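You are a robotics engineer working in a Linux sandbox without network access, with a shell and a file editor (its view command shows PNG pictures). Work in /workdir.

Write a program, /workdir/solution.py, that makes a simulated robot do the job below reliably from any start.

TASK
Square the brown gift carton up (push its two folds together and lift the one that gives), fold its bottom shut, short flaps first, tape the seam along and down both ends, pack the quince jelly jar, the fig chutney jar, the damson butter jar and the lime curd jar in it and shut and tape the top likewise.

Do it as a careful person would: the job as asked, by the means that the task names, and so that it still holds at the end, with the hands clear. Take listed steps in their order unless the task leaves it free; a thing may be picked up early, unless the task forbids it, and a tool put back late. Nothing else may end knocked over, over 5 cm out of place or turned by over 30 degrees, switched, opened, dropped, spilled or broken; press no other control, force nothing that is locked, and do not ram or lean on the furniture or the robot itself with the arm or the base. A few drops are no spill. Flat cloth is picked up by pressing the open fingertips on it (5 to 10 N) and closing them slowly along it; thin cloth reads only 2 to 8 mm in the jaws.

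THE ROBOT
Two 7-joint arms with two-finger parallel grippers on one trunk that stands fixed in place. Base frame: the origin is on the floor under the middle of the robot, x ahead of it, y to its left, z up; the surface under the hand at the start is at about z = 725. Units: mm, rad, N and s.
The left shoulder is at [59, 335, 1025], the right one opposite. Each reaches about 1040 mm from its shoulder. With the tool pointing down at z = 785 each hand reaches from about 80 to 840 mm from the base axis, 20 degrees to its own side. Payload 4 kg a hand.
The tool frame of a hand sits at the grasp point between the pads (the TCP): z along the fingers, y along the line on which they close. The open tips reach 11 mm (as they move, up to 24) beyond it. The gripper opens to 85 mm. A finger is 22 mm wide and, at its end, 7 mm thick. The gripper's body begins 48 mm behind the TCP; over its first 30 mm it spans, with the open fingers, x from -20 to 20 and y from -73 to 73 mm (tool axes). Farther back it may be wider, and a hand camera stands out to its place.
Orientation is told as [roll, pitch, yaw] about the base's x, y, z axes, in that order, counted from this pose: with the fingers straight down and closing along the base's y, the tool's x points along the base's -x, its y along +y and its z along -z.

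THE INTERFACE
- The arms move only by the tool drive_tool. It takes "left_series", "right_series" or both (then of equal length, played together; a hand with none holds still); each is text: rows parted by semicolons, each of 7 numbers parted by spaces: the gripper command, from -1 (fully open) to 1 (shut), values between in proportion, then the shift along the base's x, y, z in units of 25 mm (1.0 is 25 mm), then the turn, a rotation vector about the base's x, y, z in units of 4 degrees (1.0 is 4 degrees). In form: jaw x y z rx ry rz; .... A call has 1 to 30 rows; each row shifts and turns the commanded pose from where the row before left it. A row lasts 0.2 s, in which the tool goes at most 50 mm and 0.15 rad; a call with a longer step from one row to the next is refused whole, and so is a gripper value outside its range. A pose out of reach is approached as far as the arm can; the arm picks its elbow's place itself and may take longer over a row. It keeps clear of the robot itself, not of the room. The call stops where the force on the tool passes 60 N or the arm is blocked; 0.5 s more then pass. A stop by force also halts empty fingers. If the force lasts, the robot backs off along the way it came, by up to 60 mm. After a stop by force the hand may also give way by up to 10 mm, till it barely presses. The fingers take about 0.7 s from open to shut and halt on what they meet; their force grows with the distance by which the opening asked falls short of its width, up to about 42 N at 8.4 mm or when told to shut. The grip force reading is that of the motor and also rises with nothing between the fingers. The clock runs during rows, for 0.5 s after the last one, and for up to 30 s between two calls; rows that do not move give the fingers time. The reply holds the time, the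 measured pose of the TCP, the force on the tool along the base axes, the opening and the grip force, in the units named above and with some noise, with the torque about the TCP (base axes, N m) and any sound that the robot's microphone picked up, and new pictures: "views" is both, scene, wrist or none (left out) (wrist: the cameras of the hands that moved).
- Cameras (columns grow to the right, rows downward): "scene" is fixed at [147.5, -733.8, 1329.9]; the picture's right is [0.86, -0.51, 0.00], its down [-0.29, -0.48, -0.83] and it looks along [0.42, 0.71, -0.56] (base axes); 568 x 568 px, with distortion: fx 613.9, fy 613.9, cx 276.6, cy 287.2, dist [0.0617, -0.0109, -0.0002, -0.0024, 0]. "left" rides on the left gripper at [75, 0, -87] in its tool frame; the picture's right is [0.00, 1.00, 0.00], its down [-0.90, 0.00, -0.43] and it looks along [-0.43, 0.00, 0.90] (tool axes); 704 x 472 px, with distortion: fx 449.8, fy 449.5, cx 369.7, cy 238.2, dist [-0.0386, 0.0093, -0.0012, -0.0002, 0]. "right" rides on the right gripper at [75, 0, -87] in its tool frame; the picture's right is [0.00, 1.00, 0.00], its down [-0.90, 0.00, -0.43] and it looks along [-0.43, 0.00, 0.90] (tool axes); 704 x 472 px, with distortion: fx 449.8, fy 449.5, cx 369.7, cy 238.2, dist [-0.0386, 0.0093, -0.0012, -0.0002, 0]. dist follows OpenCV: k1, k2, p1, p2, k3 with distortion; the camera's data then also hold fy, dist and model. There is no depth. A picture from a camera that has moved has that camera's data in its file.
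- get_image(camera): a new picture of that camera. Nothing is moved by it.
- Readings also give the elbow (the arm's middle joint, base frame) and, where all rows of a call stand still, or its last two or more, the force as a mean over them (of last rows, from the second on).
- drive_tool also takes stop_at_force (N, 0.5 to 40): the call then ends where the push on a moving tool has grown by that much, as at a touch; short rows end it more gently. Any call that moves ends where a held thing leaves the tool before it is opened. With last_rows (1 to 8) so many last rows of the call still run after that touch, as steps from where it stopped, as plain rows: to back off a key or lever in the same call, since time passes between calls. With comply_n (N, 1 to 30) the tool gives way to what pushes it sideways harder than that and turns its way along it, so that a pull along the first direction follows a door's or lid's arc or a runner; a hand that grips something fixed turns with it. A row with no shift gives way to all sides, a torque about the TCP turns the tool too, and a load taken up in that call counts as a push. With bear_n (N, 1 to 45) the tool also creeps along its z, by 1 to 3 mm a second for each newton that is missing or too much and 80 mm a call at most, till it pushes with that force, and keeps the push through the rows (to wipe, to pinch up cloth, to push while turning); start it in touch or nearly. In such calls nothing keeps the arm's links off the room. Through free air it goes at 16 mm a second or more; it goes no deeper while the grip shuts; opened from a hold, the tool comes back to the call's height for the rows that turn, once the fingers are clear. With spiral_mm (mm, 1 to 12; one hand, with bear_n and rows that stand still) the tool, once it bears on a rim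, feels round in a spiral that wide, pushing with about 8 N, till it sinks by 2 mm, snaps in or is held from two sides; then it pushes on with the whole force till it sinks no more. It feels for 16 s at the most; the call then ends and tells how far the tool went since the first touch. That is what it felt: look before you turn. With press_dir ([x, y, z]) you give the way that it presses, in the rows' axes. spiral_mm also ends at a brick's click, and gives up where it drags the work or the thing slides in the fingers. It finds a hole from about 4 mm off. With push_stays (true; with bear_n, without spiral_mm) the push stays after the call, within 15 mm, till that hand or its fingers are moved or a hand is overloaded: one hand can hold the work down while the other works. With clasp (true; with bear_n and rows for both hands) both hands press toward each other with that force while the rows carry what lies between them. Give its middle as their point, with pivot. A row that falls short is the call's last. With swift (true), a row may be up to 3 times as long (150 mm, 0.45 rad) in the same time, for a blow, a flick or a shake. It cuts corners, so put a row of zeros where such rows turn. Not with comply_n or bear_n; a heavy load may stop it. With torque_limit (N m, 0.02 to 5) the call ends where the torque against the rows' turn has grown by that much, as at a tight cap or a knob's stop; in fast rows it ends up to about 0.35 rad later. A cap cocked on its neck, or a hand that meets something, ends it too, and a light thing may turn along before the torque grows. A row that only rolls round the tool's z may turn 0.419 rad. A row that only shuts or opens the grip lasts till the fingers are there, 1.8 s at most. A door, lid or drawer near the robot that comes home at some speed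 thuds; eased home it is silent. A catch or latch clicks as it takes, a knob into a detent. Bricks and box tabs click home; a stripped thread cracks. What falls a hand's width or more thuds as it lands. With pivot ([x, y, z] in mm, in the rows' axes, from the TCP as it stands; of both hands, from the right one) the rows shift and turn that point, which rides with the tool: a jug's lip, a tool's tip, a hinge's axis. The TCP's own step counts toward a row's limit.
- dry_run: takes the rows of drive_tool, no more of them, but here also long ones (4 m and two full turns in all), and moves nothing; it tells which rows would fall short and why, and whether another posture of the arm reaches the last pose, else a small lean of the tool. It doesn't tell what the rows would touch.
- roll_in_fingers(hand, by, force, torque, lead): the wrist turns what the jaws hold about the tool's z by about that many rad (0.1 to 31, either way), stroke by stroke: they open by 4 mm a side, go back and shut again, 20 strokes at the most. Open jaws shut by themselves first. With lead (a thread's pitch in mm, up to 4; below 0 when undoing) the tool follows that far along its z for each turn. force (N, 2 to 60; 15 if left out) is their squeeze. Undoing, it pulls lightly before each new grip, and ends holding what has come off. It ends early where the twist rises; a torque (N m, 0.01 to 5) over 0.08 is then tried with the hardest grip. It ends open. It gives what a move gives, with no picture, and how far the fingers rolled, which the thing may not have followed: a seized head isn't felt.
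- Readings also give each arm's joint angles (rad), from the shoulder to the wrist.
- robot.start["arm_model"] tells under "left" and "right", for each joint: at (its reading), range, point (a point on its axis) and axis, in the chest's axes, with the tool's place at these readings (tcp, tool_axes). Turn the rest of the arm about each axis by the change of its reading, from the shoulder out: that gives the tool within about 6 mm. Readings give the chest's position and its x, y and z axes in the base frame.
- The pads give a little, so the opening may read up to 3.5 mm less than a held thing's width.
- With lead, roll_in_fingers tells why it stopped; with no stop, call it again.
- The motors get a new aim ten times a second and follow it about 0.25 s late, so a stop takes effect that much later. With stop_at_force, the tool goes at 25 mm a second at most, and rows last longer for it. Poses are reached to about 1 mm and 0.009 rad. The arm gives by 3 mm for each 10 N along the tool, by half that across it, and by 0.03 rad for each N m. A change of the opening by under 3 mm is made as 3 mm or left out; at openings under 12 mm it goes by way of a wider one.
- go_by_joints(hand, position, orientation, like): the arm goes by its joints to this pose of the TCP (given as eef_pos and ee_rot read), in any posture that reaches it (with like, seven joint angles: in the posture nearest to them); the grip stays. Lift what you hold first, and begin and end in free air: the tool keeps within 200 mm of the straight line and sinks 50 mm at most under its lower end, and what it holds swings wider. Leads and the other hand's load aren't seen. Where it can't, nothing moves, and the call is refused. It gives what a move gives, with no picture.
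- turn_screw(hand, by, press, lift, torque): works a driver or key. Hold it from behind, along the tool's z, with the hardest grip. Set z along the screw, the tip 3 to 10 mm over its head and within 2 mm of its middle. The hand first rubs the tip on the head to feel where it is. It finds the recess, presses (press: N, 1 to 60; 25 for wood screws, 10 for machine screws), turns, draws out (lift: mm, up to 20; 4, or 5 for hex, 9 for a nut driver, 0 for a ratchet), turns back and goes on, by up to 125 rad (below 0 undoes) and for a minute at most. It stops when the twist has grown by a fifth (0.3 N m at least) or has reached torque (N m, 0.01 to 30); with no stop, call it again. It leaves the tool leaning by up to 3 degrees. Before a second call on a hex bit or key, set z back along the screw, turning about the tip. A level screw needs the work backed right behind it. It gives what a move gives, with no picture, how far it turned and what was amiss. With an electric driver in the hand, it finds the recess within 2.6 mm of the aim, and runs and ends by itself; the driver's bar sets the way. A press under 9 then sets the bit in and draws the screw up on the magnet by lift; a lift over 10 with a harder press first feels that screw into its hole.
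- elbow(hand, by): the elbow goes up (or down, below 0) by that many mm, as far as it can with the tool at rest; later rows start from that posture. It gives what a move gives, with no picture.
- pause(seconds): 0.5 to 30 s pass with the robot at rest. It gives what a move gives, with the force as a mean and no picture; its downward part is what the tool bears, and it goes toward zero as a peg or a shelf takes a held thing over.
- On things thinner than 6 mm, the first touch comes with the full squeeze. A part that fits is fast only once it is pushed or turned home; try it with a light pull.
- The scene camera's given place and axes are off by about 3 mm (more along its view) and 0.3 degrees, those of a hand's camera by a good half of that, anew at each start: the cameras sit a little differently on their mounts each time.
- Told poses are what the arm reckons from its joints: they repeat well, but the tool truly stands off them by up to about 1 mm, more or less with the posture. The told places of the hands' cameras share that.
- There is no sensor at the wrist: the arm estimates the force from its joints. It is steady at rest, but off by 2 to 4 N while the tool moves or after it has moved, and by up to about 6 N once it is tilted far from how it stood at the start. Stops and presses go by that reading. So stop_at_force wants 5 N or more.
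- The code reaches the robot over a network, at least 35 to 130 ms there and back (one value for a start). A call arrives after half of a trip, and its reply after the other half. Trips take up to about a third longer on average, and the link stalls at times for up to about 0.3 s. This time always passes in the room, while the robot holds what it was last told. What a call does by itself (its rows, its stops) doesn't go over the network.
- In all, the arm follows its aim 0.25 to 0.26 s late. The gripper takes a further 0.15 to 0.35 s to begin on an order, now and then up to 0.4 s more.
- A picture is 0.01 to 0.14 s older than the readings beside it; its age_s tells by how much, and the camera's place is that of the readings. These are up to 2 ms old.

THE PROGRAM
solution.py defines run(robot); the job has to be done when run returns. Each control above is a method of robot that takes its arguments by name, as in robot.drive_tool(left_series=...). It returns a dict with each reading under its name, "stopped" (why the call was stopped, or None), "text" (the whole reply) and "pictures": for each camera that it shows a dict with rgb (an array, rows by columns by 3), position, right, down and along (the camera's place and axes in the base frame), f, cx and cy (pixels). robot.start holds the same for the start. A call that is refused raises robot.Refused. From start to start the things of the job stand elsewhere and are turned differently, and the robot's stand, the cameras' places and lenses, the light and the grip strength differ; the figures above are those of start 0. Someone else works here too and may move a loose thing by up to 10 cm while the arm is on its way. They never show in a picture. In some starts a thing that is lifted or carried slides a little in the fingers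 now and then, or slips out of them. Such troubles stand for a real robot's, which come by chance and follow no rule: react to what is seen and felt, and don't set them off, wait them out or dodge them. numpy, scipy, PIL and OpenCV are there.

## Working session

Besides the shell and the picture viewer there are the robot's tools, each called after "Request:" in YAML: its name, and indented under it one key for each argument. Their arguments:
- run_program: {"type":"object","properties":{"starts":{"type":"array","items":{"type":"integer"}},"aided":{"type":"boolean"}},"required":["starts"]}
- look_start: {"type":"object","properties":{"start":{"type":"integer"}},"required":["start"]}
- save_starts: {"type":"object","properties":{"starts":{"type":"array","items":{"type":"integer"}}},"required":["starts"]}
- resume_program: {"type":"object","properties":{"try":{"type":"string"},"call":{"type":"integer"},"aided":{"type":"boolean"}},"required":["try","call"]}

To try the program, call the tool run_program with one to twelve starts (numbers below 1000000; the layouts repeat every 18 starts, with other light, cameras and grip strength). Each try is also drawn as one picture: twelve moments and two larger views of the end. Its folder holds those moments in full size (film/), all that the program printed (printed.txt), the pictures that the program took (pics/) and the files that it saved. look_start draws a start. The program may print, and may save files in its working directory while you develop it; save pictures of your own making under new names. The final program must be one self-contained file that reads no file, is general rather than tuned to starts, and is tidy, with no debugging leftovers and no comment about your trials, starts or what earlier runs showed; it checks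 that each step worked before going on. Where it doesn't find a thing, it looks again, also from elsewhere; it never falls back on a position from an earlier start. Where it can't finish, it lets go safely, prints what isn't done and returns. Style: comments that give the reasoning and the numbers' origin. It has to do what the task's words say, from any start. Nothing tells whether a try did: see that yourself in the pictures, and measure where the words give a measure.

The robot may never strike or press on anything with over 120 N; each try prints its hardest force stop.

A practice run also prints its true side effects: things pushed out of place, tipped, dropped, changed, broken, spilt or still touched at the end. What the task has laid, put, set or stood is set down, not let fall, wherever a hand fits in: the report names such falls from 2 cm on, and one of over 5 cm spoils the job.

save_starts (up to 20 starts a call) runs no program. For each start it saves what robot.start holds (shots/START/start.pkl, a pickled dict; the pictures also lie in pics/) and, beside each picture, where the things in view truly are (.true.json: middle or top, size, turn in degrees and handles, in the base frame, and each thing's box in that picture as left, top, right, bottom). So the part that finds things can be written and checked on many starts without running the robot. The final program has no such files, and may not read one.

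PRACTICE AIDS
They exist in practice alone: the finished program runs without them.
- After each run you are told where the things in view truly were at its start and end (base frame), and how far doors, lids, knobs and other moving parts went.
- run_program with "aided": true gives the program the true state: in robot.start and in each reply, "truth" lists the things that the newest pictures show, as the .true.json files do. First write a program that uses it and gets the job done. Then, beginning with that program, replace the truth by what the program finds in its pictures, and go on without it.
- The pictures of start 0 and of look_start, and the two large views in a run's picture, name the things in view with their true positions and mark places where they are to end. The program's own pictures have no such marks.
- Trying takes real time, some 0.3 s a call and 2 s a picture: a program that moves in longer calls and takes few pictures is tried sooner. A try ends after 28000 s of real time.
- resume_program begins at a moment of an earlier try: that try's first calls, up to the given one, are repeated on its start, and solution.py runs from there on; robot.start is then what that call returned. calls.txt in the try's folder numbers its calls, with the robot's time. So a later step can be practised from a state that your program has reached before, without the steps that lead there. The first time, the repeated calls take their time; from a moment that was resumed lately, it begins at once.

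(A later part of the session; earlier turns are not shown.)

```bash
cd /workdir; grep DROP runs/064*/log.txt | sed 's/runs.064_start//; s/.log.txt:DROP//; s/\.0//g'; grep -h find_tube runs/064_start{31,121}/log.txt
```

```text
#9 find_tube [503.9, -129.0, 858.1] 0.7 corner 66 0.97 ERR [-1.1, -0.4, 0.1] 0.1
#10 find_tube [505.0, -130.0, 858.2] 0.6 corner 66 0.94 ERR [-0.0, -1.4, 0.2] 0.1
#10 find_tube [500.5, -129.5, 857.3] 0.3 corner 65 0.95 ERR [-0.5, -1.0, 0.3] -0.2
#11 find_tube [500.4, -129.7, 857.2] 0.3 corner 65 0.93 ERR [-0.6, -1.2, 0.2] -0.2
```

```bash
cd /workdir; ls -d runs/064*; for d in runs/064*; do echo $d; ls $d | tr '\n' ' ' | cut -c1-150; echo; tail -n 2 $d/log.txt | cut -c1-200; cat $d/printed.txt 2>/dev/null | tail -3; done; df -h /workdir /tmp | tail -2; free -g | head -2; du -sh runs; uptime
```

```text
runs/064_start121
runs/064_start123
runs/064_start126
runs/064_start127
runs/064_start2
runs/064_start31
runs/064_start121
joints.txt log.txt look_01.pkl look_02.pkl look_03.pkl look_04.pkl look_05.pkl look_06.pkl look_07.pkl look_08.pkl look_09.pkl look_10.pkl look_11.pkl

[94] 209 stand_up:1094 L(530,-240,1011) F1,2,1 w3.6 R*(404,-223,1013) F-1,-2,2 w55.3 Ty0.07
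[95] 211 stand_up:1094 L(533,-240,1012) F4,-0,1 w3.6 R*(402,-222,1012) F-4,-0,2 w3.6 Ty0.08
runs/064_start123
joints.txt log.txt look_01.pkl look_02.pkl look_03.pkl look_04.pkl look_05.pkl look_06.pkl look_07.pkl look_08.pkl look_09.pkl look_10.pkl look_11.pkl

[95] 218 fold:1163 L(450,150,1080) F0,-1,0 w39.9 R*(480,-429,1081) F1,-2,-2 w85.0 Ty0.42
[96] 225 fold:1163 L(450,150,1080) F-1,-2,0 w39.9 R*(480,-431,1080) F0,-1,-0 w85.0 Ty0.21
runs/064_start126
joints.txt log.txt look_01.pkl look_02.pkl look_03.pkl look_04.pkl look_05.pkl look_06.pkl look_07.pkl look_08.pkl look_09.pkl pics printed.txt soluti

[92] 216 rest:875 L*(450,150,1080) F-0,-1,-0 w40.0 R(480,-431,1080) F1,-0,-0 w85.1 Ty0.03
[93] 217 rest:875 L*(450,150,1080) F0,-1,-0 w40.0 R(480,-431,1080) F1,-0,-0 w85.1 Ty0.05
runs/064_start127
joints.txt log.txt look_01.pkl look_02.pkl look_03.pkl look_04.pkl look_05.pkl look_06.pkl look_07.pkl look_08.pkl look_09.pkl look_10.pkl look_11.pkl

[96] 229 fold:1163 L(450,150,1080) F-0,-1,0 w40.0 R*(480,-430,1080) F0,-2,2 w84.9 Ty0.16
[97] 232 fold:1170 L*(335,-200,964) F-0,-1,-0 w0.0 R*(606,-201,964) F-1,-1,1 w0.0 Ty-0.19
runs/064_start2
joints.txt log.txt look_01.pkl look_02.pkl look_03.pkl look_04.pkl look_05.pkl look_06.pkl look_07.pkl look_08.pkl look_09.pkl look_10.pkl pics printe

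[98] 220 stand_up:1104 L(532,-239,1012) F0,3,-3 w3.6 R*(386,-335,1082) F-1,0,1 w40.0 Ty-0.25
[99] 221 stand_up:1104 L(532,-239,1012) F0,4,-4 w3.6 R*(480,-480,1100) F-0,0,0 w40.0 Ty-0.05
runs/064_start31
joints.txt log.txt look_01.pkl look_02.pkl look_03.pkl look_04.pkl look_05.pkl look_06.pkl look_07.pkl look_08.pkl look_09.pkl look_10.pkl look_11.pkl

[100] 235 fold:1163 L(450,150,1080) F-1,0,0 w39.9 R*(480,-430,1080) F-1,2,-1 w85.1 Ty0.1
[101] 238 fold:1170 L*(353,-158,965) F-1,0,1 w0.0 R*(625,-157,964) F-0,0,-0 w0.0 Ty0.01
/dev/vda        252G  4.5G   77G   6% /
/dev/vda        252G  4.5G   77G   6% /
               total        used        free      shared  buff/cache   available
Mem:               3           0           3           0           0           3
3.0G	runs
 00:58:24 up 13:30,  0 users,  load average: 0.16, 0.19, 0.13
```

Request:
run_program:
  starts: [31,2,128,123,126,127]
  aided: true

```text
start 31: the program ran to its end; ended at 587 s after 227 calls; force stops 0; side effects: none; picture: runs/065_start31/film.png
truly, at the start (base frame, mm): brown gift carton middle [535.0, -37.0, 727.0], turned -84.0 degrees; quince jelly jar middle [429.0, 274.0, 760.0], turned -110.0 degrees; brown gift carton inside top [493.0, -41.0, 798.0], turned -84.0 degrees; fig chutney jar middle [417.0, 189.0, 760.0], turned -101.0 degrees; damson butter jar middle [518.0, 261.0, 760.0], turned -92.0 degrees; lime curd jar middle [506.0, 176.0, 760.0], turned -83.0 degrees; brown gift carton left bottom flap middle [453.0, -20.0, 733.0], turned to 0.0 degrees (shut 90.0, open 0.0); brown gift carton front bottom flap middle [452.0, -45.0, 727.0], turned to 0.0 degrees (shut 90.0, open 0.0); brown gift carton left wall middle [533.0, -12.0, 733.0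], turned to 2.0 degrees (shut 90.0, open 0.0); yellow jar tray middle [468.0, 225.0, 731.0], turned -98.0 degrees; brown gift carton back bottom flap middle [466.0, -185.0, 736.0], turned to 0.0 degrees (shut 90.0, open 0.0); teal shorts middle [660.0, 513.0, 761.0], its own corners (two of the hem, then the upper outer ends) [[621.0, 465.0, 730.0], [731.0, 485.0, 730.0], [748.0, 462.0, 754.0], [618.0, 422.0, 734.0]], the middle of its top edge [746.0, 505.0, 774.0], 20% lying open; brown gift carton back wall middle [549.0, -176.0, 736.0], turned to 178.0 degrees (shut 90.0, open 0.0); brown gift carton left top flap middle [612.0, -4.0, 733.0], turned to 0.0 degrees (shut 90.0, open 0.0); brown gift carton front top flap middle [618.0, -29.0, 727.0], turned to 0.0 degrees (shut 90.0, open 0.0); shallow washing tub middle [670.0, 515.0, 743.0], turned 0.0 degrees
truly, at the end (base frame, mm): brown gift carton middle [406.0, -212.0, 844.0], turned 24.0 degrees; quince jelly jar middle [429.0, 274.0, 760.0], turned -110.0 degrees; fig chutney jar middle [417.0, 189.0, 760.0], turned -101.0 degrees; damson butter jar middle [518.0, 261.0, 760.0], turned -92.0 degrees; lime curd jar middle [506.0, 176.0, 760.0], turned -83.0 degrees; brown gift carton front bottom flap middle [394.0, -187.0, 915.0], turned to 51.0 degrees (shut 90.0, open 0.0); brown gift carton right bottom flap middle [432.0, -122.0, 890.0], turned to 86.8 degrees (shut 90.0, open 0.0); brown gift carton back bottom flap middle [358.0, -107.0, 915.0], turned to 51.0 degrees (shut 90.0, open 0.0); brown gift carton left bottom flap middle [320.0, -172.0, 890.0], turned to 86.8 degrees (shut 90.0, open 0.0); brown gift carton right wall middle [464.0, -107.0, 844.0], turned to 89.9 degrees (shut 90.0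, open 0.0); brown gift carton back wall middle [347.0, -81.0, 844.0], turned to 90.1 degrees (shut 90.0, open 0.0); yellow jar tray middle [468.0, 225.0, 731.0], turned -98.0 degrees; brown gift carton left wall middle [288.0, -187.0, 844.0], turned to 89.9 degrees (shut 90.0, open 0.0); brown gift carton front top flap middle [406.0, -212.0, 760.0], turned to 0.6 degrees (shut 90.0, open 0.0); brown gift carton right top flap middle [464.0, -107.0, 764.0], turned to 0.3 degrees (shut 90.0, open 0.0); brown gift carton back top flap middle [347.0, -82.0, 760.0], turned to 1.5 degrees (shut 90.0, open 0.0)
truly, parts that move: brown gift carton left bottom flap turns from 90 (shut) to 0 (open) degrees: 0 at the start, 0 to 99.8 on the way, 86.8 at the end; brown gift carton front bottom flap turns from 90 (shut) to 0 (open) degrees: 0 at the start, -1.5 to 90.6 on the way, 51 at the end; brown gift carton left wall turns from 90 (shut) to 0 (open) degrees: 2 at the start, 2 to 135 on the way, 89.9 at the end; brown gift carton back bottom flap turns from 90 (shut) to 0 (open) degrees: 0 at the start, -3 to 90.3 on the way, 51 at the end; brown gift carton back wall turns from 90 (shut) to 0 (open) degrees: 178 at the start, 45 to 178 on the way, 90.1 at the end; brown gift carton left top flap turns from 90 (shut) to 0 (open) degrees: 0 at the start, 0 to 0.1 on the way, 0.1 at the end; brown gift carton front top flap turns from 90 (shut) to 0 (open) degrees: 0 at the start, 0 to 1.9 on the way, 0.6 at the end; brown gift carton right wall turns from 90 (shut) to 0 (open) degrees: 2 at the start, 2 to 135 on the way, 89.9 at the end

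start 2: the program ran to its end; ended at 680 s after 257 calls; force stops 0; side effects: none; picture: runs/065_start2/film.png
truly, at the start (base frame, mm): brown gift carton middle [513.0, -157.0, 727.0], turned 177.0 degrees; quince jelly jar middle [432.0, 168.0, 760.0], turned 179.0 degrees; brown gift carton inside top [515.0, -115.0, 798.0], turned 177.0 degrees; fig chutney jar middle [347.0, 153.0, 760.0], turned -172.0 degrees; damson butter jar middle [448.0, 80.0, 760.0], turned -163.0 degrees; lime curd jar middle [364.0, 64.0, 760.0], turned -154.0 degrees; brown gift carton left top flap middle [535.0, -238.0, 733.0], turned to 0.0 degrees (shut 90.0, open 0.0); brown gift carton left wall middle [538.0, -158.0, 733.0], turned to 2.0 degrees (shut 90.0, open 0.0); brown gift carton front top flap middle [509.0, -241.0, 727.0], turned to 0.0 degrees (shut 90.0, open 0.0); yellow jar tray middle [398.0, 116.0, 731.0], turned -169.0 degrees; brown gift carton back top flap middle [369.0, -234.0, 736.0], turned to 0.0 degrees (shut 90.0, open 0.0); brown gift carton back wall middle [373.0, -150.0, 736.0], turned to 178.0 degrees (shut 90.0, open 0.0); brown gift carton left bottom flap middle [542.0, -78.0, 733.0], turned to 0.0 degrees (shut 90.0, open 0.0); brown gift carton front bottom flap middle [517.0, -73.0, 727.0], turned to 0.0 degrees (shut 90.0, open 0.0); brown gift carton back bottom flap middle [377.0, -66.0, 736.0], turned to 0.0 degrees (shut 90.0, open 0.0); parcel leaflet middle [830.0, -250.0, 858.0], turned -90.0 degrees
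truly, at the end (base frame, mm): brown gift carton middle [371.0, -265.0, 844.0], turned 0.0 degrees; quince jelly jar middle [432.0, 168.0, 760.0], turned 179.0 degrees; brown gift carton inside top [371.0, -193.0, 886.0], turned 0.0 degrees; fig chutney jar middle [347.0, 153.0, 760.0], turned -172.0 degrees; damson butter jar middle [448.0, 80.0, 760.0], turned -163.0 degrees; lime curd jar middle [364.0, 64.0, 760.0], turned -154.0 degrees; brown gift carton back bottom flap middle [378.0, -150.0, 914.0], turned to 52.1 degrees (shut 90.0, open 0.0); yellow jar tray middle [398.0, 116.0, 731.0], turned -169.0 degrees; brown gift carton front bottom flap middle [371.0, -237.0, 914.0], turned to 52.1 degrees (shut 90.0, open 0.0); brown gift carton back wall middle [378.0, -122.0, 844.0], turned to 92.6 degrees (shut 90.0, open 0.0); brown gift carton right bottom flap middle [435.0, -192.0, 889.0], turned to 88.6 degrees (shut 90.0, open 0.0); brown gift carton right wall middle [471.0, -194.0, 844.0], turned to 87.4 degrees (shut 90.0, open 0.0); brown gift carton left bottom flap middle [313.0, -195.0, 889.0], turned to 88.6 degrees (shut 90.0, open 0.0); teal shorts middle [660.0, 363.0, 761.0], its own corners (two of the hem, then the upper outer ends) [[621.0, 315.0, 730.0], [731.0, 335.0, 730.0], [748.0, 312.0, 754.0], [618.0, 272.0, 734.0]], the middle of its top edge [746.0, 355.0, 774.0], 20% lying open
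truly, parts that move: brown gift carton left top flap turns from 90 (shut) to 0 (open) degrees: 0 at the start, 0 to 0.1 on the way, 0.1 at the end; brown gift carton left wall turns from 90 (shut) to 0 (open) degrees: 2 at the start, 2 to 135 on the way, 87.4 at the end; brown gift carton front top flap turns from 90 (shut) to 0 (open) degrees: 0 at the start, 0 to 2 on the way, 1.1 at the end; brown gift carton back top flap turns from 90 (shut) to 0 (open) degrees: 0 at the start, 0 to 1.7 on the way, 1.4 at the end; brown gift carton back wall turns from 90 (shut) to 0 (open) degrees: 178 at the start, 45 to 178 on the way, 92.6 at the end; brown gift carton left bottom flap turns from 90 (shut) to 0 (open) degrees: 0 at the start, 0 to 98.7 on the way, 88.6 at the end; brown gift carton front bottom flap turns from 90 (shut) to 0 (open) degrees: 0 at the start, -1.5 to 90.6 on the way, 52.1 at the end; brown gift carton back bottom flap turns from 90 (shut) to 0 (open) degrees: 0 at the start, -3.7 to 90.3 on the way, 52.1 at the end

start 128: the program ran to its end; ended at 659 s after 256 calls; force stops 0; side effects: none; picture: runs/065_start128/film.png
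truly, at the start (base frame, mm): brown gift carton middle [513.0, -157.0, 727.0], turned 177.0 degrees; quince jelly jar middle [432.0, 168.0, 760.0], turned 179.0 degrees; brown gift carton inside top [515.0, -115.0, 798.0], turned 177.0 degrees; fig chutney jar middle [347.0, 153.0, 760.0], turned -172.0 degrees; damson butter jar middle [448.0, 80.0, 760.0], turned -163.0 degrees; lime curd jar middle [364.0, 64.0, 760.0], turned -154.0 degrees; brown gift carton left wall middle [538.0, -158.0, 733.0], turned to 2.0 degrees (shut 90.0, open 0.0); brown gift carton left top flap middle [535.0, -238.0, 733.0], turned to 0.0 degrees (shut 90.0, open 0.0); brown gift carton left bottom flap middle [542.0, -78.0, 733.0], turned to 0.0 degrees (shut 90.0, open 0.0); brown gift carton front top flap middle [509.0, -241.0, 727.0], turned to 0.0 degrees (shut 90.0, open 0.0); brown gift carton front bottom flap middle [517.0, -73.0, 727.0], turned to 0.0 degrees (shut 90.0, open 0.0); brown gift carton back wall middle [373.0, -150.0, 736.0], turned to 178.0 degrees (shut 90.0, open 0.0); brown gift carton back top flap middle [369.0, -234.0, 736.0], turned to 0.0 degrees (shut 90.0, open 0.0); brown gift carton back bottom flap middle [377.0, -66.0, 736.0], turned to 0.0 degrees (shut 90.0, open 0.0); yellow jar tray middle [398.0, 116.0, 731.0], turned -169.0 degrees; parcel leaflet middle [830.0, -250.0, 858.0], turned -90.0 degrees
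truly, at the end (base frame, mm): brown gift carton middle [365.0, -249.0, 844.0], turned -30.0 degrees; quince jelly jar middle [432.0, 168.0, 760.0], turned 179.0 degrees; brown gift carton inside top [400.0, -187.0, 886.0], turned -30.0 degrees; fig chutney jar middle [347.0, 153.0, 760.0], turned -172.0 degrees; damson butter jar middle [448.0, 80.0, 760.0], turned -163.0 degrees; lime curd jar middle [364.0, 64.0, 760.0], turned -154.0 degrees; brown gift carton back bottom flap middle [427.0, -152.0, 914.0], turned to 52.0 degrees (shut 90.0, open 0.0); yellow jar tray middle [398.0, 116.0, 731.0], turned -169.0 degrees; brown gift carton back wall middle [441.0, -127.0, 844.0], turned to 92.4 degrees (shut 90.0, open 0.0); brown gift carton front bottom flap middle [379.0, -225.0, 914.0], turned to 52.2 degrees (shut 90.0, open 0.0); brown gift carton right bottom flap middle [457.0, -217.0, 889.0], turned to 88.6 degrees (shut 90.0, open 0.0); brown gift carton left bottom flap middle [349.0, -159.0, 889.0], turned to 88.6 degrees (shut 90.0, open 0.0); brown gift carton right wall middle [487.0, -236.0, 844.0], turned to 87.6 degrees (shut 90.0, open 0.0); brown gift carton left wall middle [319.0, -140.0, 844.0], turned to 87.6 degrees (shut 90.0, open 0.0); brown gift carton back top flap middle [441.0, -127.0, 760.0], turned to -0.3 degrees (shut 90.0, open 0.0); teal shorts middle [660.0, 363.0, 761.0], its own corners (two of the hem, then the upper outer ends) [[621.0, 315.0, 730.0], [731.0, 335.0, 730.0], [748.0, 312.0, 754.0], [618.0, 272.0, 734.0]], the middle of its top edge [746.0, 355.0, 774.0], 20% lying open
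truly, parts that move: brown gift carton left wall turns from 90 (shut) to 0 (open) degrees: 2 at the start, 2 to 135 on the way, 87.6 at the end; brown gift carton left top flap turns from 90 (shut) to 0 (open) degrees: 0 at the start, 0 to 0 on the way, 0 at the end; brown gift carton left bottom flap turns from 90 (shut) to 0 (open) degrees: 0 at the start, 0 to 98.2 on the way, 88.6 at the end; brown gift carton front top flap turns from 90 (shut) to 0 (open) degrees: 0 at the start, 0 to 1.8 on the way, 1.4 at the end; brown gift carton front bottom flap turns from 90 (shut) to 0 (open) degrees: 0 at the start, -1.4 to 90.6 on the way, 52.2 at the end; brown gift carton back wall turns from 90 (shut) to 0 (open) degrees: 178 at the start, 45 to 178 on the way, 92.4 at the end; brown gift carton back top flap turns from 90 (shut) to 0 (open) degrees: 0 at the start, -0.4 to 1.5 on the way, -0.3 at the end; brown gift carton back bottom flap turns from 90 (shut) to 0 (open) degrees: 0 at the start, -3.3 to 90.3 on the way, 52 at the end

start 123: the program ran to its end; ended at 439 s after 183 calls; force stops 0; side effects: none; picture: runs/065_start123/film.png
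truly, at the start (base frame, mm): brown gift carton middle [444.0, -229.0, 727.0], turned -91.0 degrees; quince jelly jar middle [600.0, -14.0, 760.0], turned 96.0 degrees; brown gift carton inside top [402.0, -228.0, 798.0], turned -91.0 degrees; fig chutney jar middle [574.0, 68.0, 760.0], turned 105.0 degrees; damson butter jar middle [514.0, -41.0, 760.0], turned 114.0 degrees; lime curd jar middle [488.0, 40.0, 760.0], turned 123.0 degrees; yellow jar tray middle [544.0, 13.0, 731.0], turned 108.0 degrees; brown gift carton back wall middle [441.0, -369.0, 736.0], turned to 178.0 degrees (shut 90.0, open 0.0); brown gift carton back bottom flap middle [357.0, -367.0, 736.0], turned to 0.0 degrees (shut 90.0, open 0.0); teal shorts middle [610.0, 363.0, 761.0], its own corners (two of the hem, then the upper outer ends) [[571.0, 315.0, 730.0], [681.0, 335.0, 730.0], [698.0, 312.0, 754.0], [568.0, 272.0, 734.0]], the middle of its top edge [696.0, 355.0, 774.0], 20% lying open; brown gift carton back top flap middle [524.0, -371.0, 736.0], turned to 0.0 degrees (shut 90.0, open 0.0); brown gift carton left wall middle [444.0, -204.0, 733.0], turned to 2.0 degrees (shut 90.0, open 0.0); brown gift carton front bottom flap middle [360.0, -227.0, 727.0], turned to 0.0 degrees (shut 90.0, open 0.0); brown gift carton left bottom flap middle [365.0, -202.0, 733.0], turned to 0.0 degrees (shut 90.0, open 0.0); shallow washing tub middle [620.0, 365.0, 743.0], turned 0.0 degrees; brown gift carton front top flap middle [528.0, -231.0, 727.0], turned to 0.0 degrees (shut 90.0, open 0.0)
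truly, at the end (base frame, mm): brown gift carton middle [343.0, -275.0, 844.0], turned -30.0 degrees; quince jelly jar middle [593.0, -7.0, 760.0], turned 97.0 degrees; fig chutney jar middle [574.0, 68.0, 760.0], turned 105.0 degrees; damson butter jar middle [514.0, -41.0, 760.0], turned 114.0 degrees; lime curd jar middle [488.0, 40.0, 760.0], turned 123.0 degrees; brown gift carton back bottom flap middle [405.0, -177.0, 914.0], turned to 52.1 degrees (shut 90.0, open 0.0); red tape gun middle [627.0, -124.0, 754.0], turned -122.0 degrees; brown gift carton back wall middle [419.0, -153.0, 844.0], turned to 92.3 degrees (shut 90.0, open 0.0); brown gift carton right bottom flap middle [435.0, -243.0, 889.0], turned to 88.5 degrees (shut 90.0, open 0.0); yellow jar tray middle [544.0, 13.0, 731.0], turned 108.0 degrees; brown gift carton right wall middle [465.0, -262.0, 844.0], turned to 87.7 degrees (shut 90.0, open 0.0); parcel leaflet middle [815.0, -256.0, 858.0], turned -88.0 degrees; brown gift carton front bottom flap middle [357.0, -250.0, 914.0], turned to 52.2 degrees (shut 90.0, open 0.0); brown gift carton back top flap middle [419.0, -154.0, 760.0], turned to 1.2 degrees (shut 90.0, open 0.0); brown gift carton left bottom flap middle [328.0, -184.0, 889.0], turned to 88.5 degrees (shut 90.0, open 0.0); brown gift carton right top flap middle [464.0, -262.0, 764.0], turned to 1.5 degrees (shut 90.0, open 0.0)
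truly, parts that move: brown gift carton back wall turns from 90 (shut) to 0 (open) degrees: 178 at the start, 45 to 178 on the way, 92.3 at the end; brown gift carton back bottom flap turns from 90 (shut) to 0 (open) degrees: 0 at the start, -4.2 to 90.3 on the way, 52.1 at the end; brown gift carton back top flap turns from 90 (shut) to 0 (open) degrees: 0 at the start, -0.3 to 1.3 on the way, 1.2 at the end; brown gift carton left wall turns from 90 (shut) to 0 (open) degrees: 2 at the start, 2 to 135 on the way, 87.7 at the end; brown gift carton front bottom flap turns from 90 (shut) to 0 (open) degrees: 0 at the start, -1.5 to 90.6 on the way, 52.2 at the end; brown gift carton left bottom flap turns from 90 (shut) to 0 (open) degrees: 0 at the start, -0.3 to 98 on the way, 88.5 at the end; brown gift carton front top flap turns from 90 (shut) to 0 (open) degrees: 0 at the start, 0 to 2.4 on the way, 0.8 at the end; brown gift carton left top flap turns from 90 (shut) to 0 (open) degrees: 0 at the start, 0 to 0 on the way, -0 at the end

start 126: the program ran to its end; ended at 1110 s after 410 calls; force stops 0; side effects: none; picture: runs/065_start126/film.png
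truly, at the start (base frame, mm): brown gift carton middle [524.0, -174.0, 727.0], turned -74.0 degrees; quince jelly jar middle [526.0, 157.0, 760.0], turned -144.0 degrees; brown gift carton inside top [483.0, -185.0, 798.0], turned -74.0 degrees; fig chutney jar middle [469.0, 93.0, 760.0], turned -135.0 degrees; damson butter jar middle [593.0, 97.0, 760.0], turned -126.0 degrees; lime curd jar middle [536.0, 33.0, 760.0], turned -117.0 degrees; brown gift carton back wall middle [561.0, -309.0, 736.0], turned to 178.0 degrees (shut 90.0, open 0.0); brown gift carton back bottom flap middle [480.0, -331.0, 736.0], turned to 0.0 degrees (shut 90.0, open 0.0); brown gift carton back top flap middle [642.0, -286.0, 736.0], turned to 0.0 degrees (shut 90.0, open 0.0); brown gift carton left wall middle [517.0, -150.0, 733.0], turned to 2.0 degrees (shut 90.0, open 0.0); brown gift carton front bottom flap middle [443.0, -196.0, 727.0], turned to 0.0 degrees (shut 90.0, open 0.0); brown gift carton front top flap middle [604.0, -151.0, 727.0], turned to 0.0 degrees (shut 90.0, open 0.0); brown gift carton left bottom flap middle [440.0, -171.0, 733.0], turned to 0.0 degrees (shut 90.0, open 0.0); yellow jar tray middle [531.0, 95.0, 731.0], turned -132.0 degrees; brown gift carton left top flap middle [594.0, -128.0, 733.0], turned to 0.0 degrees (shut 90.0, open 0.0); red tape gun middle [484.0, -523.0, 754.0], turned -4.0 degrees
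truly, at the end (base frame, mm): brown gift carton middle [478.0, -273.0, 844.0], turned 0.0 degrees; quince jelly jar middle [526.0, 157.0, 760.0], turned -144.0 degrees; brown gift carton inside top [478.0, -201.0, 886.0], turned 0.0 degrees; fig chutney jar middle [469.0, 93.0, 760.0], turned -135.0 degrees; damson butter jar middle [593.0, 97.0, 760.0], turned -126.0 degrees; lime curd jar middle [536.0, 33.0, 760.0], turned -117.0 degrees; brown gift carton front bottom flap middle [478.0, -245.0, 915.0], turned to 51.0 degrees (shut 90.0, open 0.0); brown gift carton back bottom flap middle [477.0, -157.0, 915.0], turned to 51.0 degrees (shut 90.0, open 0.0); brown gift carton right bottom flap middle [539.0, -201.0, 890.0], turned to 86.8 degrees (shut 90.0, open 0.0); yellow jar tray middle [531.0, 95.0, 731.0], turned -132.0 degrees; brown gift carton back wall middle [477.0, -129.0, 844.0], turned to 90.1 degrees (shut 90.0, open 0.0); brown gift carton left bottom flap middle [416.0, -201.0, 890.0], turned to 86.8 degrees (shut 90.0, open 0.0); red tape gun middle [629.0, -537.0, 774.0], turned 144.0 degrees; brown gift carton right wall middle [575.0, -200.0, 844.0], turned to 89.9 degrees (shut 90.0, open 0.0); brown gift carton left wall middle [381.0, -201.0, 844.0], turned to 89.9 degrees (shut 90.0, open 0.0); brown gift carton front top flap middle [478.0, -272.0, 760.0], turned to 1.5 degrees (shut 90.0, open 0.0)
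truly, parts that move: brown gift carton back wall turns from 90 (shut) to 0 (open) degrees: 178 at the start, 45 to 178 on the way, 90.1 at the end; brown gift carton back bottom flap turns from 90 (shut) to 0 (open) degrees: 0 at the start, -4.3 to 90.3 on the way, 51 at the end; brown gift carton back top flap turns from 90 (shut) to 0 (open) degrees: 0 at the start, -0.7 to 1.5 on the way, -0.7 at the end; brown gift carton left wall turns from 90 (shut) to 0 (open) degrees: 2 at the start, 2 to 135 on the way, 89.9 at the end; brown gift carton front bottom flap turns from 90 (shut) to 0 (open) degrees: 0 at the start, -1.5 to 90.6 on the way, 51 at the end; brown gift carton front top flap turns from 90 (shut) to 0 (open) degrees: 0 at the start, 0 to 2.3 on the way, 1.5 at the end; brown gift carton left bottom flap turns from 90 (shut) to 0 (open) degrees: 0 at the start, 0 to 99.6 on the way, 86.8 at the end; brown gift carton left top flap turns from 90 (shut) to 0 (open) degrees: 0 at the start, 0 to 0 on the way, -0 at the end

start 127: the program ran to its end; ended at 418 s after 170 calls; force stops 0; side effects: pc carton back is still touched; picture: runs/065_start127/film.png
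truly, at the start (base frame, mm): brown gift carton middle [585.0, -184.0, 727.0], turned -84.0 degrees; quince jelly jar middle [600.0, 128.0, 760.0], turned 160.0 degrees; brown gift carton inside top [543.0, -189.0, 798.0], turned -84.0 degrees; fig chutney jar middle [515.0, 140.0, 760.0], turned 169.0 degrees; damson butter jar middle [588.0, 39.0, 760.0], turned 178.0 degrees; lime curd jar middle [502.0, 51.0, 760.0], turned -173.0 degrees; brown gift carton left bottom flap middle [502.0, -168.0, 733.0], turned to 0.0 degrees (shut 90.0, open 0.0); brown gift carton front bottom flap middle [501.0, -193.0, 727.0], turned to 0.0 degrees (shut 90.0, open 0.0); brown gift carton back bottom flap middle [516.0, -332.0, 736.0], turned to 0.0 degrees (shut 90.0, open 0.0); brown gift carton left wall middle [582.0, -159.0, 733.0], turned to 2.0 degrees (shut 90.0, open 0.0); brown gift carton back wall middle [600.0, -323.0, 736.0], turned to 178.0 degrees (shut 90.0, open 0.0); brown gift carton right bottom flap middle [523.0, -357.0, 729.0], turned to -0.0 degrees (shut 90.0, open 0.0); brown gift carton right wall middle [602.0, -348.0, 729.0], turned to 2.0 degrees (shut 90.0, open 0.0); brown gift carton left top flap middle [661.0, -151.0, 733.0], turned to 0.0 degrees (shut 90.0, open 0.0); brown gift carton front top flap middle [668.0, -175.0, 727.0], turned to 0.0 degrees (shut 90.0, open 0.0); brown gift carton back top flap middle [683.0, -314.0, 736.0], turned to 0.0 degrees (shut 90.0, open 0.0)
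truly, at the end (base frame, mm): brown gift carton middle [290.0, -225.0, 848.0], turned 48.0 degrees; quince jelly jar middle [600.0, 128.0, 760.0], turned 160.0 degrees; brown gift carton inside top [226.0, -172.0, 856.0], turned 48.0 degrees; fig chutney jar middle [515.0, 140.0, 760.0], turned 169.0 degrees; damson butter jar middle [588.0, 39.0, 760.0], turned 178.0 degrees; lime curd jar middle [502.0, 51.0, 760.0], turned -173.0 degrees; parcel leaflet middle [881.0, -142.0, 858.0], turned -90.0 degrees; red tape gun middle [742.0, -171.0, 752.0], turned -96.0 degrees; brown gift carton right wall middle [308.0, -106.0, 861.0], turned to 89.9 degrees (shut 90.0, open 0.0); yellow jar tray middle [551.0, 89.0, 731.0], turned 172.0 degrees; brown gift carton right top flap middle [353.0, -107.0, 795.0], turned to 0.3 degrees (shut 90.0, open 0.0)
truly, parts that move: brown gift carton left bottom flap turns from 90 (shut) to 0 (open) degrees: 0 at the start, 0 to 98.9 on the way, 86.8 at the end; brown gift carton front bottom flap turns from 90 (shut) to 0 (open) degrees: 0 at the start, -1.5 to 90.6 on the way, 50.9 at the end; brown gift carton back bottom flap turns from 90 (shut) to 0 (open) degrees: 0 at the start, -3 to 90.3 on the way, 50.8 at the end; brown gift carton left wall turns from 90 (shut) to 0 (open) degrees: 2 at the start, 2 to 135 on the way, 87.5 at the end; brown gift carton back wall turns from 90 (shut) to 0 (open) degrees: 178 at the start, 45 to 178 on the way, 92.5 at the end; brown gift carton right bottom flap turns from 90 (shut) to 0 (open) degrees: -0 at the start, -5.5 to 99 on the way, 86.8 at the end; brown gift carton right wall turns from 90 (shut) to 0 (open) degrees: 2 at the start, 2 to 135 on the way, 89.9 at the end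; brown gift carton left top flap turns from 90 (shut) to 0 (open) degrees: 0 at the start, 0 to 0 on the way, -0 at the end
```

```bash
cd /workdir; grep DROP runs/065*/log.txt | sed 's/runs.065_start//; s/.log.txt:DROP//; s/\.0//g'
```

```text
123 0 row 42/38/49 hand [652, -222, 1100] looks 16 20 ([627, -124, 754], -122, 0) ["the right hand missed the gun's handle", "the right hand missed the gun's handle", "the right hand missed the gun's handle"] FAIL
126 0 row 39/38/50 hand [666, -306, 1136] looks 14 18 ([622, -229, 754], -105, 0) [] OK
126 1 row 38/38/50 hand [630, -318, 1122] looks 22 29 ([717, -323, 752], -78, 176) [] OK
126 2 row 29/38/50 hand [494, -463, 1016] looks 33 39 ([608, -542, 752], 160, 176) [] OK
126 3 row 36/38/50 hand [577, -360, 1093] looks 43 47 ([637, -246, 754], -162, 0) [] OK
126 4 row 31/38/50 hand [497, -442, 1033] looks 53 75 ([629, -537, 774], 144, 90) ['the tape gun is not to be seen', 'the tape gun is not to be seen', 'the tape gun is not to be seen'] FAIL
127 0 row 52/44/56 hand [671, -206, 1029] looks 15 19 ([736, -170, 752], -96, 176) ['the right hand did not get to its aim', 'the right hand did not get to its aim', 'the right hand did not get to its aim'] FAIL
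128 0 row 36/38/50 hand [581, -362, 1093] looks 16 20 ([643, -212, 754], -138, 0) [] OK
128 1 row 42/38/50 hand [674, -202, 1136] looks 25 45 ([660, -250, 774], -48, 90) ['the tape gun is not to be seen', 'the tape gun is not to be seen', 'the tape gun is not to be seen'] FAIL
2 0 row 39/38/50 hand [668, -303, 1136] looks 16 22 ([640, -437, 753], -67, 174) [] OK
2 1 row 45/38/50 hand [681, -203, 1029] looks 26 46 ([721, -175, 802], -161, 90) ['the tape gun is not to be seen', 'the tape gun is not to be seen', 'the tape gun is not to be seen'] FAIL
31 0 row 28/39/52 hand [475, -418, 1001] looks 16 19 ([510, -424, 754], 103, 0) [] OK
31 1 row 47/38/51 hand [693, -164, 1028] looks 23 43 ([725, -148, 808], -168, 90) ['the tape gun is not to be seen', 'the tape gun is not to be seen', 'the tape gun is not to be seen'] FAIL
```

```bash
cd /workdir && wc -l src/* && cat mk.sh && cat src/a_core.py
```

```text
  290 src/a_core.py
   41 src/b_things.py
  354 src/c_vision.py
  103 src/d_eyes.py
   14 src/dev_survey.py
   65 src/dev_truth.py
  702 src/e_steps.py
   25 src/f_run.py
 1594 total
#!/bin/bash
# mk.sh 'python tail'
cd /workdir/src; cat a_core.py b_things.py $(ls c_vision.py 2>/dev/null) d_eyes.py e_steps.py $(ls f_run.py 2>/dev/null) dev_truth.py > ../solution.py; echo "$1" >> ../solution.py; python -m py_compile ../solution.py
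"""Square up a flat gift carton, tape its bottom, pack four jars, and tape its top.

Units are mm, degrees and N unless a name says otherwise; positions are in the base frame.
The carton is worked at one station between the arms, its seam running away from the robot:
the left hand works its near and left side, the right hand its far and right side.
"""
import re
from collections import namedtuple
from contextlib import suppress
from functools import partial
from itertools import product

import cv2
import numpy as np
from scipy.spatial.transform import Rotation

# ---------------------------------------------------------------- geometry

EX, EY, UP = np.eye(3)
DOWN = np.diag([-1.0, 1.0, -1.0])  # tool axes with the fingers down, closing along y
HANDS = ("left", "right")
SIDE = {"left": 1, "right": -1}


class Trouble(Exception):
    """A step did not work; the message says what was seen or felt."""


class OutOfReach(Trouble):
    """A hand ended far from its aim."""


def vec(*values):
    return np.array(values, float)


def unit(v):
    return v / np.linalg.norm(v)


def sin(degrees):
    return np.sin(np.radians(degrees))


def cos(degrees):
    return np.cos(np.radians(degrees))


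def turn(axis, degrees):
    return Rotation.from_rotvec(axis * np.radians(degrees)).as_matrix()


def heading(v):
    return np.degrees(np.arctan2(v[1], v[0]))


def wrap(degrees, period=360.0):
    return (degrees + period / 2) % period - period / 2


def at_height(p, z):
    return vec(p[0], p[1], z)


def flat_distance(a, b):
    return np.hypot(a[0] - b[0], a[1] - b[1])


def yawed(degrees):
    """Fingers down; at 0 the hand's camera is on the side toward the robot."""
    return turn(UP, degrees) @ DOWN


def leaning(side, lean, yaw):
    """Fingers down at this yaw, then the wrist leant to the left (side +1) or right (-1)."""
    return turn(EX, -side * lean) @ yawed(yaw)


def tip(side, opening=0.0):
    """The edge of the fingertips on the camera's side (+1) or the other (-1), in tool axes.

    The fingers are 22 wide and swing on 57 mm links: their ends lie 24 beyond the TCP
    when shut and 11 when fully open.
    """
    return vec(11 * side, 0, 57 * np.sqrt(1 - (opening / 114 - 0.103) ** 2) - 32.7)


class Frame:
    """Where a thing is on the level: its origin and its turn about the vertical."""

    def __init__(self, origin, yaw):
        self.origin, self.yaw, self.axes = vec(*origin), yaw, turn(UP, yaw)

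    def at(self, x, y, z=0.0):
        return self.origin + self.axes @ vec(x, y, z)

    def waypoint(self, point, axes, part=np.zeros(3), opening=None):
        """The waypoint that brings a part of the hand to a point; point and axes in this frame."""
        axes = self.axes @ axes
        return self.at(*point) - axes @ part, axes, opening


# ---------------------------------------------------------------- the arms

OPEN, SHUT = 85.0, 0.0
CAMERA = vec(75, 0, -87)  # in tool axes
# Resting places beside the station, and joint angles that reach them with the elbow up and
# a little outward. Every step starts from this posture, so that the arm, which picks its
# elbow's place itself, goes through the step clear of its joint limits and of the other arm.
REST = {"left": vec(450, 150, 1080), "right": vec(480, -430, 1080)}
POSTURE = {"left": (-0.17, 0.42, -0.92, 1.39, 0.33, 1.49, 2.40),
           "right": (-0.97, 0.57, -1.29, 1.38, 0.55, 1.58, 2.87)}


class Arms:
    """Moves the hands through waypoints (position, axes[, opening]); None keeps a part as it is."""

    def __init__(self, robot):
        self.robot = robot
        self.reading = robot.start
        self.opening = {hand: min(OPEN, self.width(hand)) for hand in HANDS}
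        self.aim = {hand: self.pose(hand) for hand in HANDS}
        self.sounds = []

    def pose(self, hand):
        axes = Rotation.from_euler("xyz", self.reading[hand + "_ee_rot"]).as_matrix() @ DOWN
        return vec(*self.reading[hand + "_eef_pos"]), axes

    def force(self, hand):
        return vec(*self.reading[hand + "_force"])

    def torque(self, hand):
        return vec(*self.reading[hand + "_wrist_torque"])

    def width(self, hand):
        return self.reading[hand + "_grip_width"]

    def span(self):
        return abs(self.pose("left")[0][1] - self.pose("right")[0][1])

    def note(self, reply):
        self.reading = reply
        for heard in re.findall(r"^heard: (.*)$", reply["text"], re.M):
            self.sounds += heard.split(", ")
        return reply

    def settle(self, *hands):
        """Count the next moves from where these hands really are, as the robot does after a stop."""
        for hand in hands:
            self.aim[hand] = self.pose(hand)

    def _rows(self, paths, step, swing):
        """Cut the waypoints into rows of at most step mm and swing rad, as absolute poses."""
        now = {hand: (*self.aim[hand], self.opening[hand]) for hand in paths}
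        rows = []
        for points in zip(*paths.values()):
            goal, shift, spin = {}, {}, {}
            for hand, point in zip(paths, points):
                goal[hand] = tuple(old if new is None else new
                                   for old, new in zip(now[hand], (*point, None)))
                shift[hand] = goal[hand][0] - now[hand][0]
                spin[hand] = Rotation.from_matrix(goal[hand][1] @ now[hand][1].T).as_rotvec()
            count = int(np.ceil(max(max(np.linalg.norm(shift[hand]) / step,
                                        np.linalg.norm(spin[hand]) / swing, 0.5)
                                    for hand in paths) - 1e-6))
            for k in range(1, count + 1):
                rows.append({hand: (now[hand][0] + shift[hand] * k / count,
                                    Rotation.from_rotvec(spin[hand] * k / count).as_matrix() @ now[hand][1],
                                    goal[hand][2]) for hand in paths})
            now = goal
        return rows

    def _series(self, hand, rows):
        text, (p, axes) = [], self.aim[hand]
        for row in rows:
            q, next_axes, opening = row[hand]
            spin = Rotation.from_matrix(next_axes @ axes.T).as_rotvec(degrees=True)
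            numbers = (1 - 2 * opening / OPEN, *((q - p) / 25), *(spin / 4))
            text.append(" ".join(f"{n:.4f}" for n in numbers))
            p, axes = q, next_axes
        return ";".join(text)

    def move(self, left=None, right=None, step=40.0, swing=0.14, rest=0, carrying=(), **options):
        """Play the waypoints, then stand still for rest rows. True if stop_at_force ended it.

        The robot also stops where it believes that a held thing has left a hand. That counts
        only for the hands named in carrying: fingers that leave a flap set it off as well.
        """
        paths = {hand: path for hand, path in zip(HANDS, (left, right)) if path}
        rows = self._rows(paths, step, swing)
        rows += rows[-1:] * rest
        goal, false_alarms = rows[-1], 0
        while rows:
            now, rows = rows[:30], rows[30:]
            series = {hand + "_series": self._series(hand, now) for hand in paths}
            try:
                reply = self.note(self.robot.drive_tool(**series, **options))
            except self.robot.Refused as refusal:
                raise Trouble(f"a move was refused: {refusal}") from None
            why = reply["stopped"]
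            where = re.search(r"stopped in row (\d+)(?: \((\w+) hand\))?", reply["text"])
            done = min(int(where[1]), len(now)) if why and where else len(now)
            for hand in paths:
                self.aim[hand], self.opening[hand] = now[done - 1][hand][:2], now[done - 1][hand][2]
                if f"{hand} hand out of reach" in reply["text"]:
                    self.settle(hand)
            if why:
                # After a stop the robot counts from the measured poses, which ends an idle hand's press.
                pressing = {hand: [self.aim[hand]] for hand in HANDS if hand not in paths
                            and np.linalg.norm(self.aim[hand][0] - self.pose(hand)[0]) > 1.5}
                self.settle(*HANDS)
                if "as much as was asked" not in why and "left the tool" not in why:
                    raise Trouble(f"a move was stopped: {why}")
                if pressing:
                    self.move(**pressing)
                if "as much as was asked" in why:
                    return True
                false_alarms += 1
                if where and where[2] in carrying or false_alarms > 5:
                    raise Trouble("what was carried left the hand")
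                rows = now[done - 1:] + rows
            rows = self._rows({hand: [row[hand] for row in rows] for hand in paths}, step + 1, swing + 0.005)
        for hand in paths:
            if np.linalg.norm(self.pose(hand)[0] - goal[hand][0]) > 40:
                self.settle(hand)
                raise OutOfReach(f"the {hand} hand did not get to its aim")
        return False

    def go(self, hand, *waypoints, **options):
        return self.move(**{hand: waypoints}, **options)

    def both(self, waypoint, stages, **options):
        """Move both hands alike: waypoint(side, *stage) gives each hand's part in each stage."""
        return self.move(**{hand: [waypoint(SIDE[hand], *stage) for stage in stages]
                            for hand in HANDS}, **options)

    def shift(self, hand, by, **options):
        return self.go(hand, (self.aim[hand][0] + by, None), **options)

    def withdraw(self, hand, distance):
        self.shift(hand, -self.aim[hand][1][:, 2] * distance)

    def press(self, hand, force, depth, unloaded, step=1.5):
        """Lower a hand, by no more than depth, till it bears down with this force.

        The reading is only steady at rest, hence the steps. The hand then keeps its aim
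        below the surface, so the press lasts while the other hand works.
        """
        for _ in range(int(depth / step)):
            if self.force(hand)[2] - unloaded >= force:
                break
            self.shift(hand, -step * UP, rest=1)
        return self.force(hand)[2] - unloaded

    def grip(self, hand, opening):
        """Drive the jaws to an opening and return the width that they end at."""
        self.go(hand, (None, None, opening), rest=3)
        return self.width(hand)

    def wait(self, seconds):
        self.note(self.robot.pause(seconds=seconds))

    def rest(self, hand, yaw):
        """Take a hand that is in free air to its resting place and posture, at this yaw.

        The left wrist reaches yaws from 0 to 270, the right one from 0 to -270.
        """
        p = self.aim[hand][0]
        with suppress(OutOfReach):  # a hand left at an odd angle goes the rest by its joints
            self.go(hand, (at_height(p, max(p[2], 1000)), None), (REST[hand], None))
        like = [*POSTURE[hand][:6], POSTURE[hand][6] - float(np.radians(abs(yaw)))]
        try:
            self.note(self.robot.go_by_joints(hand=hand, position=REST[hand].tolist(), like=like,
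                                              orientation=[0.0, 0.0, float(np.radians(wrap(yaw)))]))
        except self.robot.Refused as refusal:
            raise Trouble(f"the {hand} arm cannot reach its resting posture: {refusal}") from None
        self.settle(hand)

    def look(self, hand, camera_at, yaw, tilt):
        """A picture from a given place of the hand's camera, with the fingers open.

        The camera sits 25 degrees askew on the hand, so at that tilt it looks straight down.
        A picture tells where it was taken from, so one from short of that place will do.
        """
        axes = turn(UP, yaw) @ turn(EY, tilt) @ DOWN
        with suppress(OutOfReach):
            self.go(hand, (camera_at - axes @ CAMERA, axes, OPEN), rest=1, views="wrist")
        return self.reading["pictures"][hand]
```

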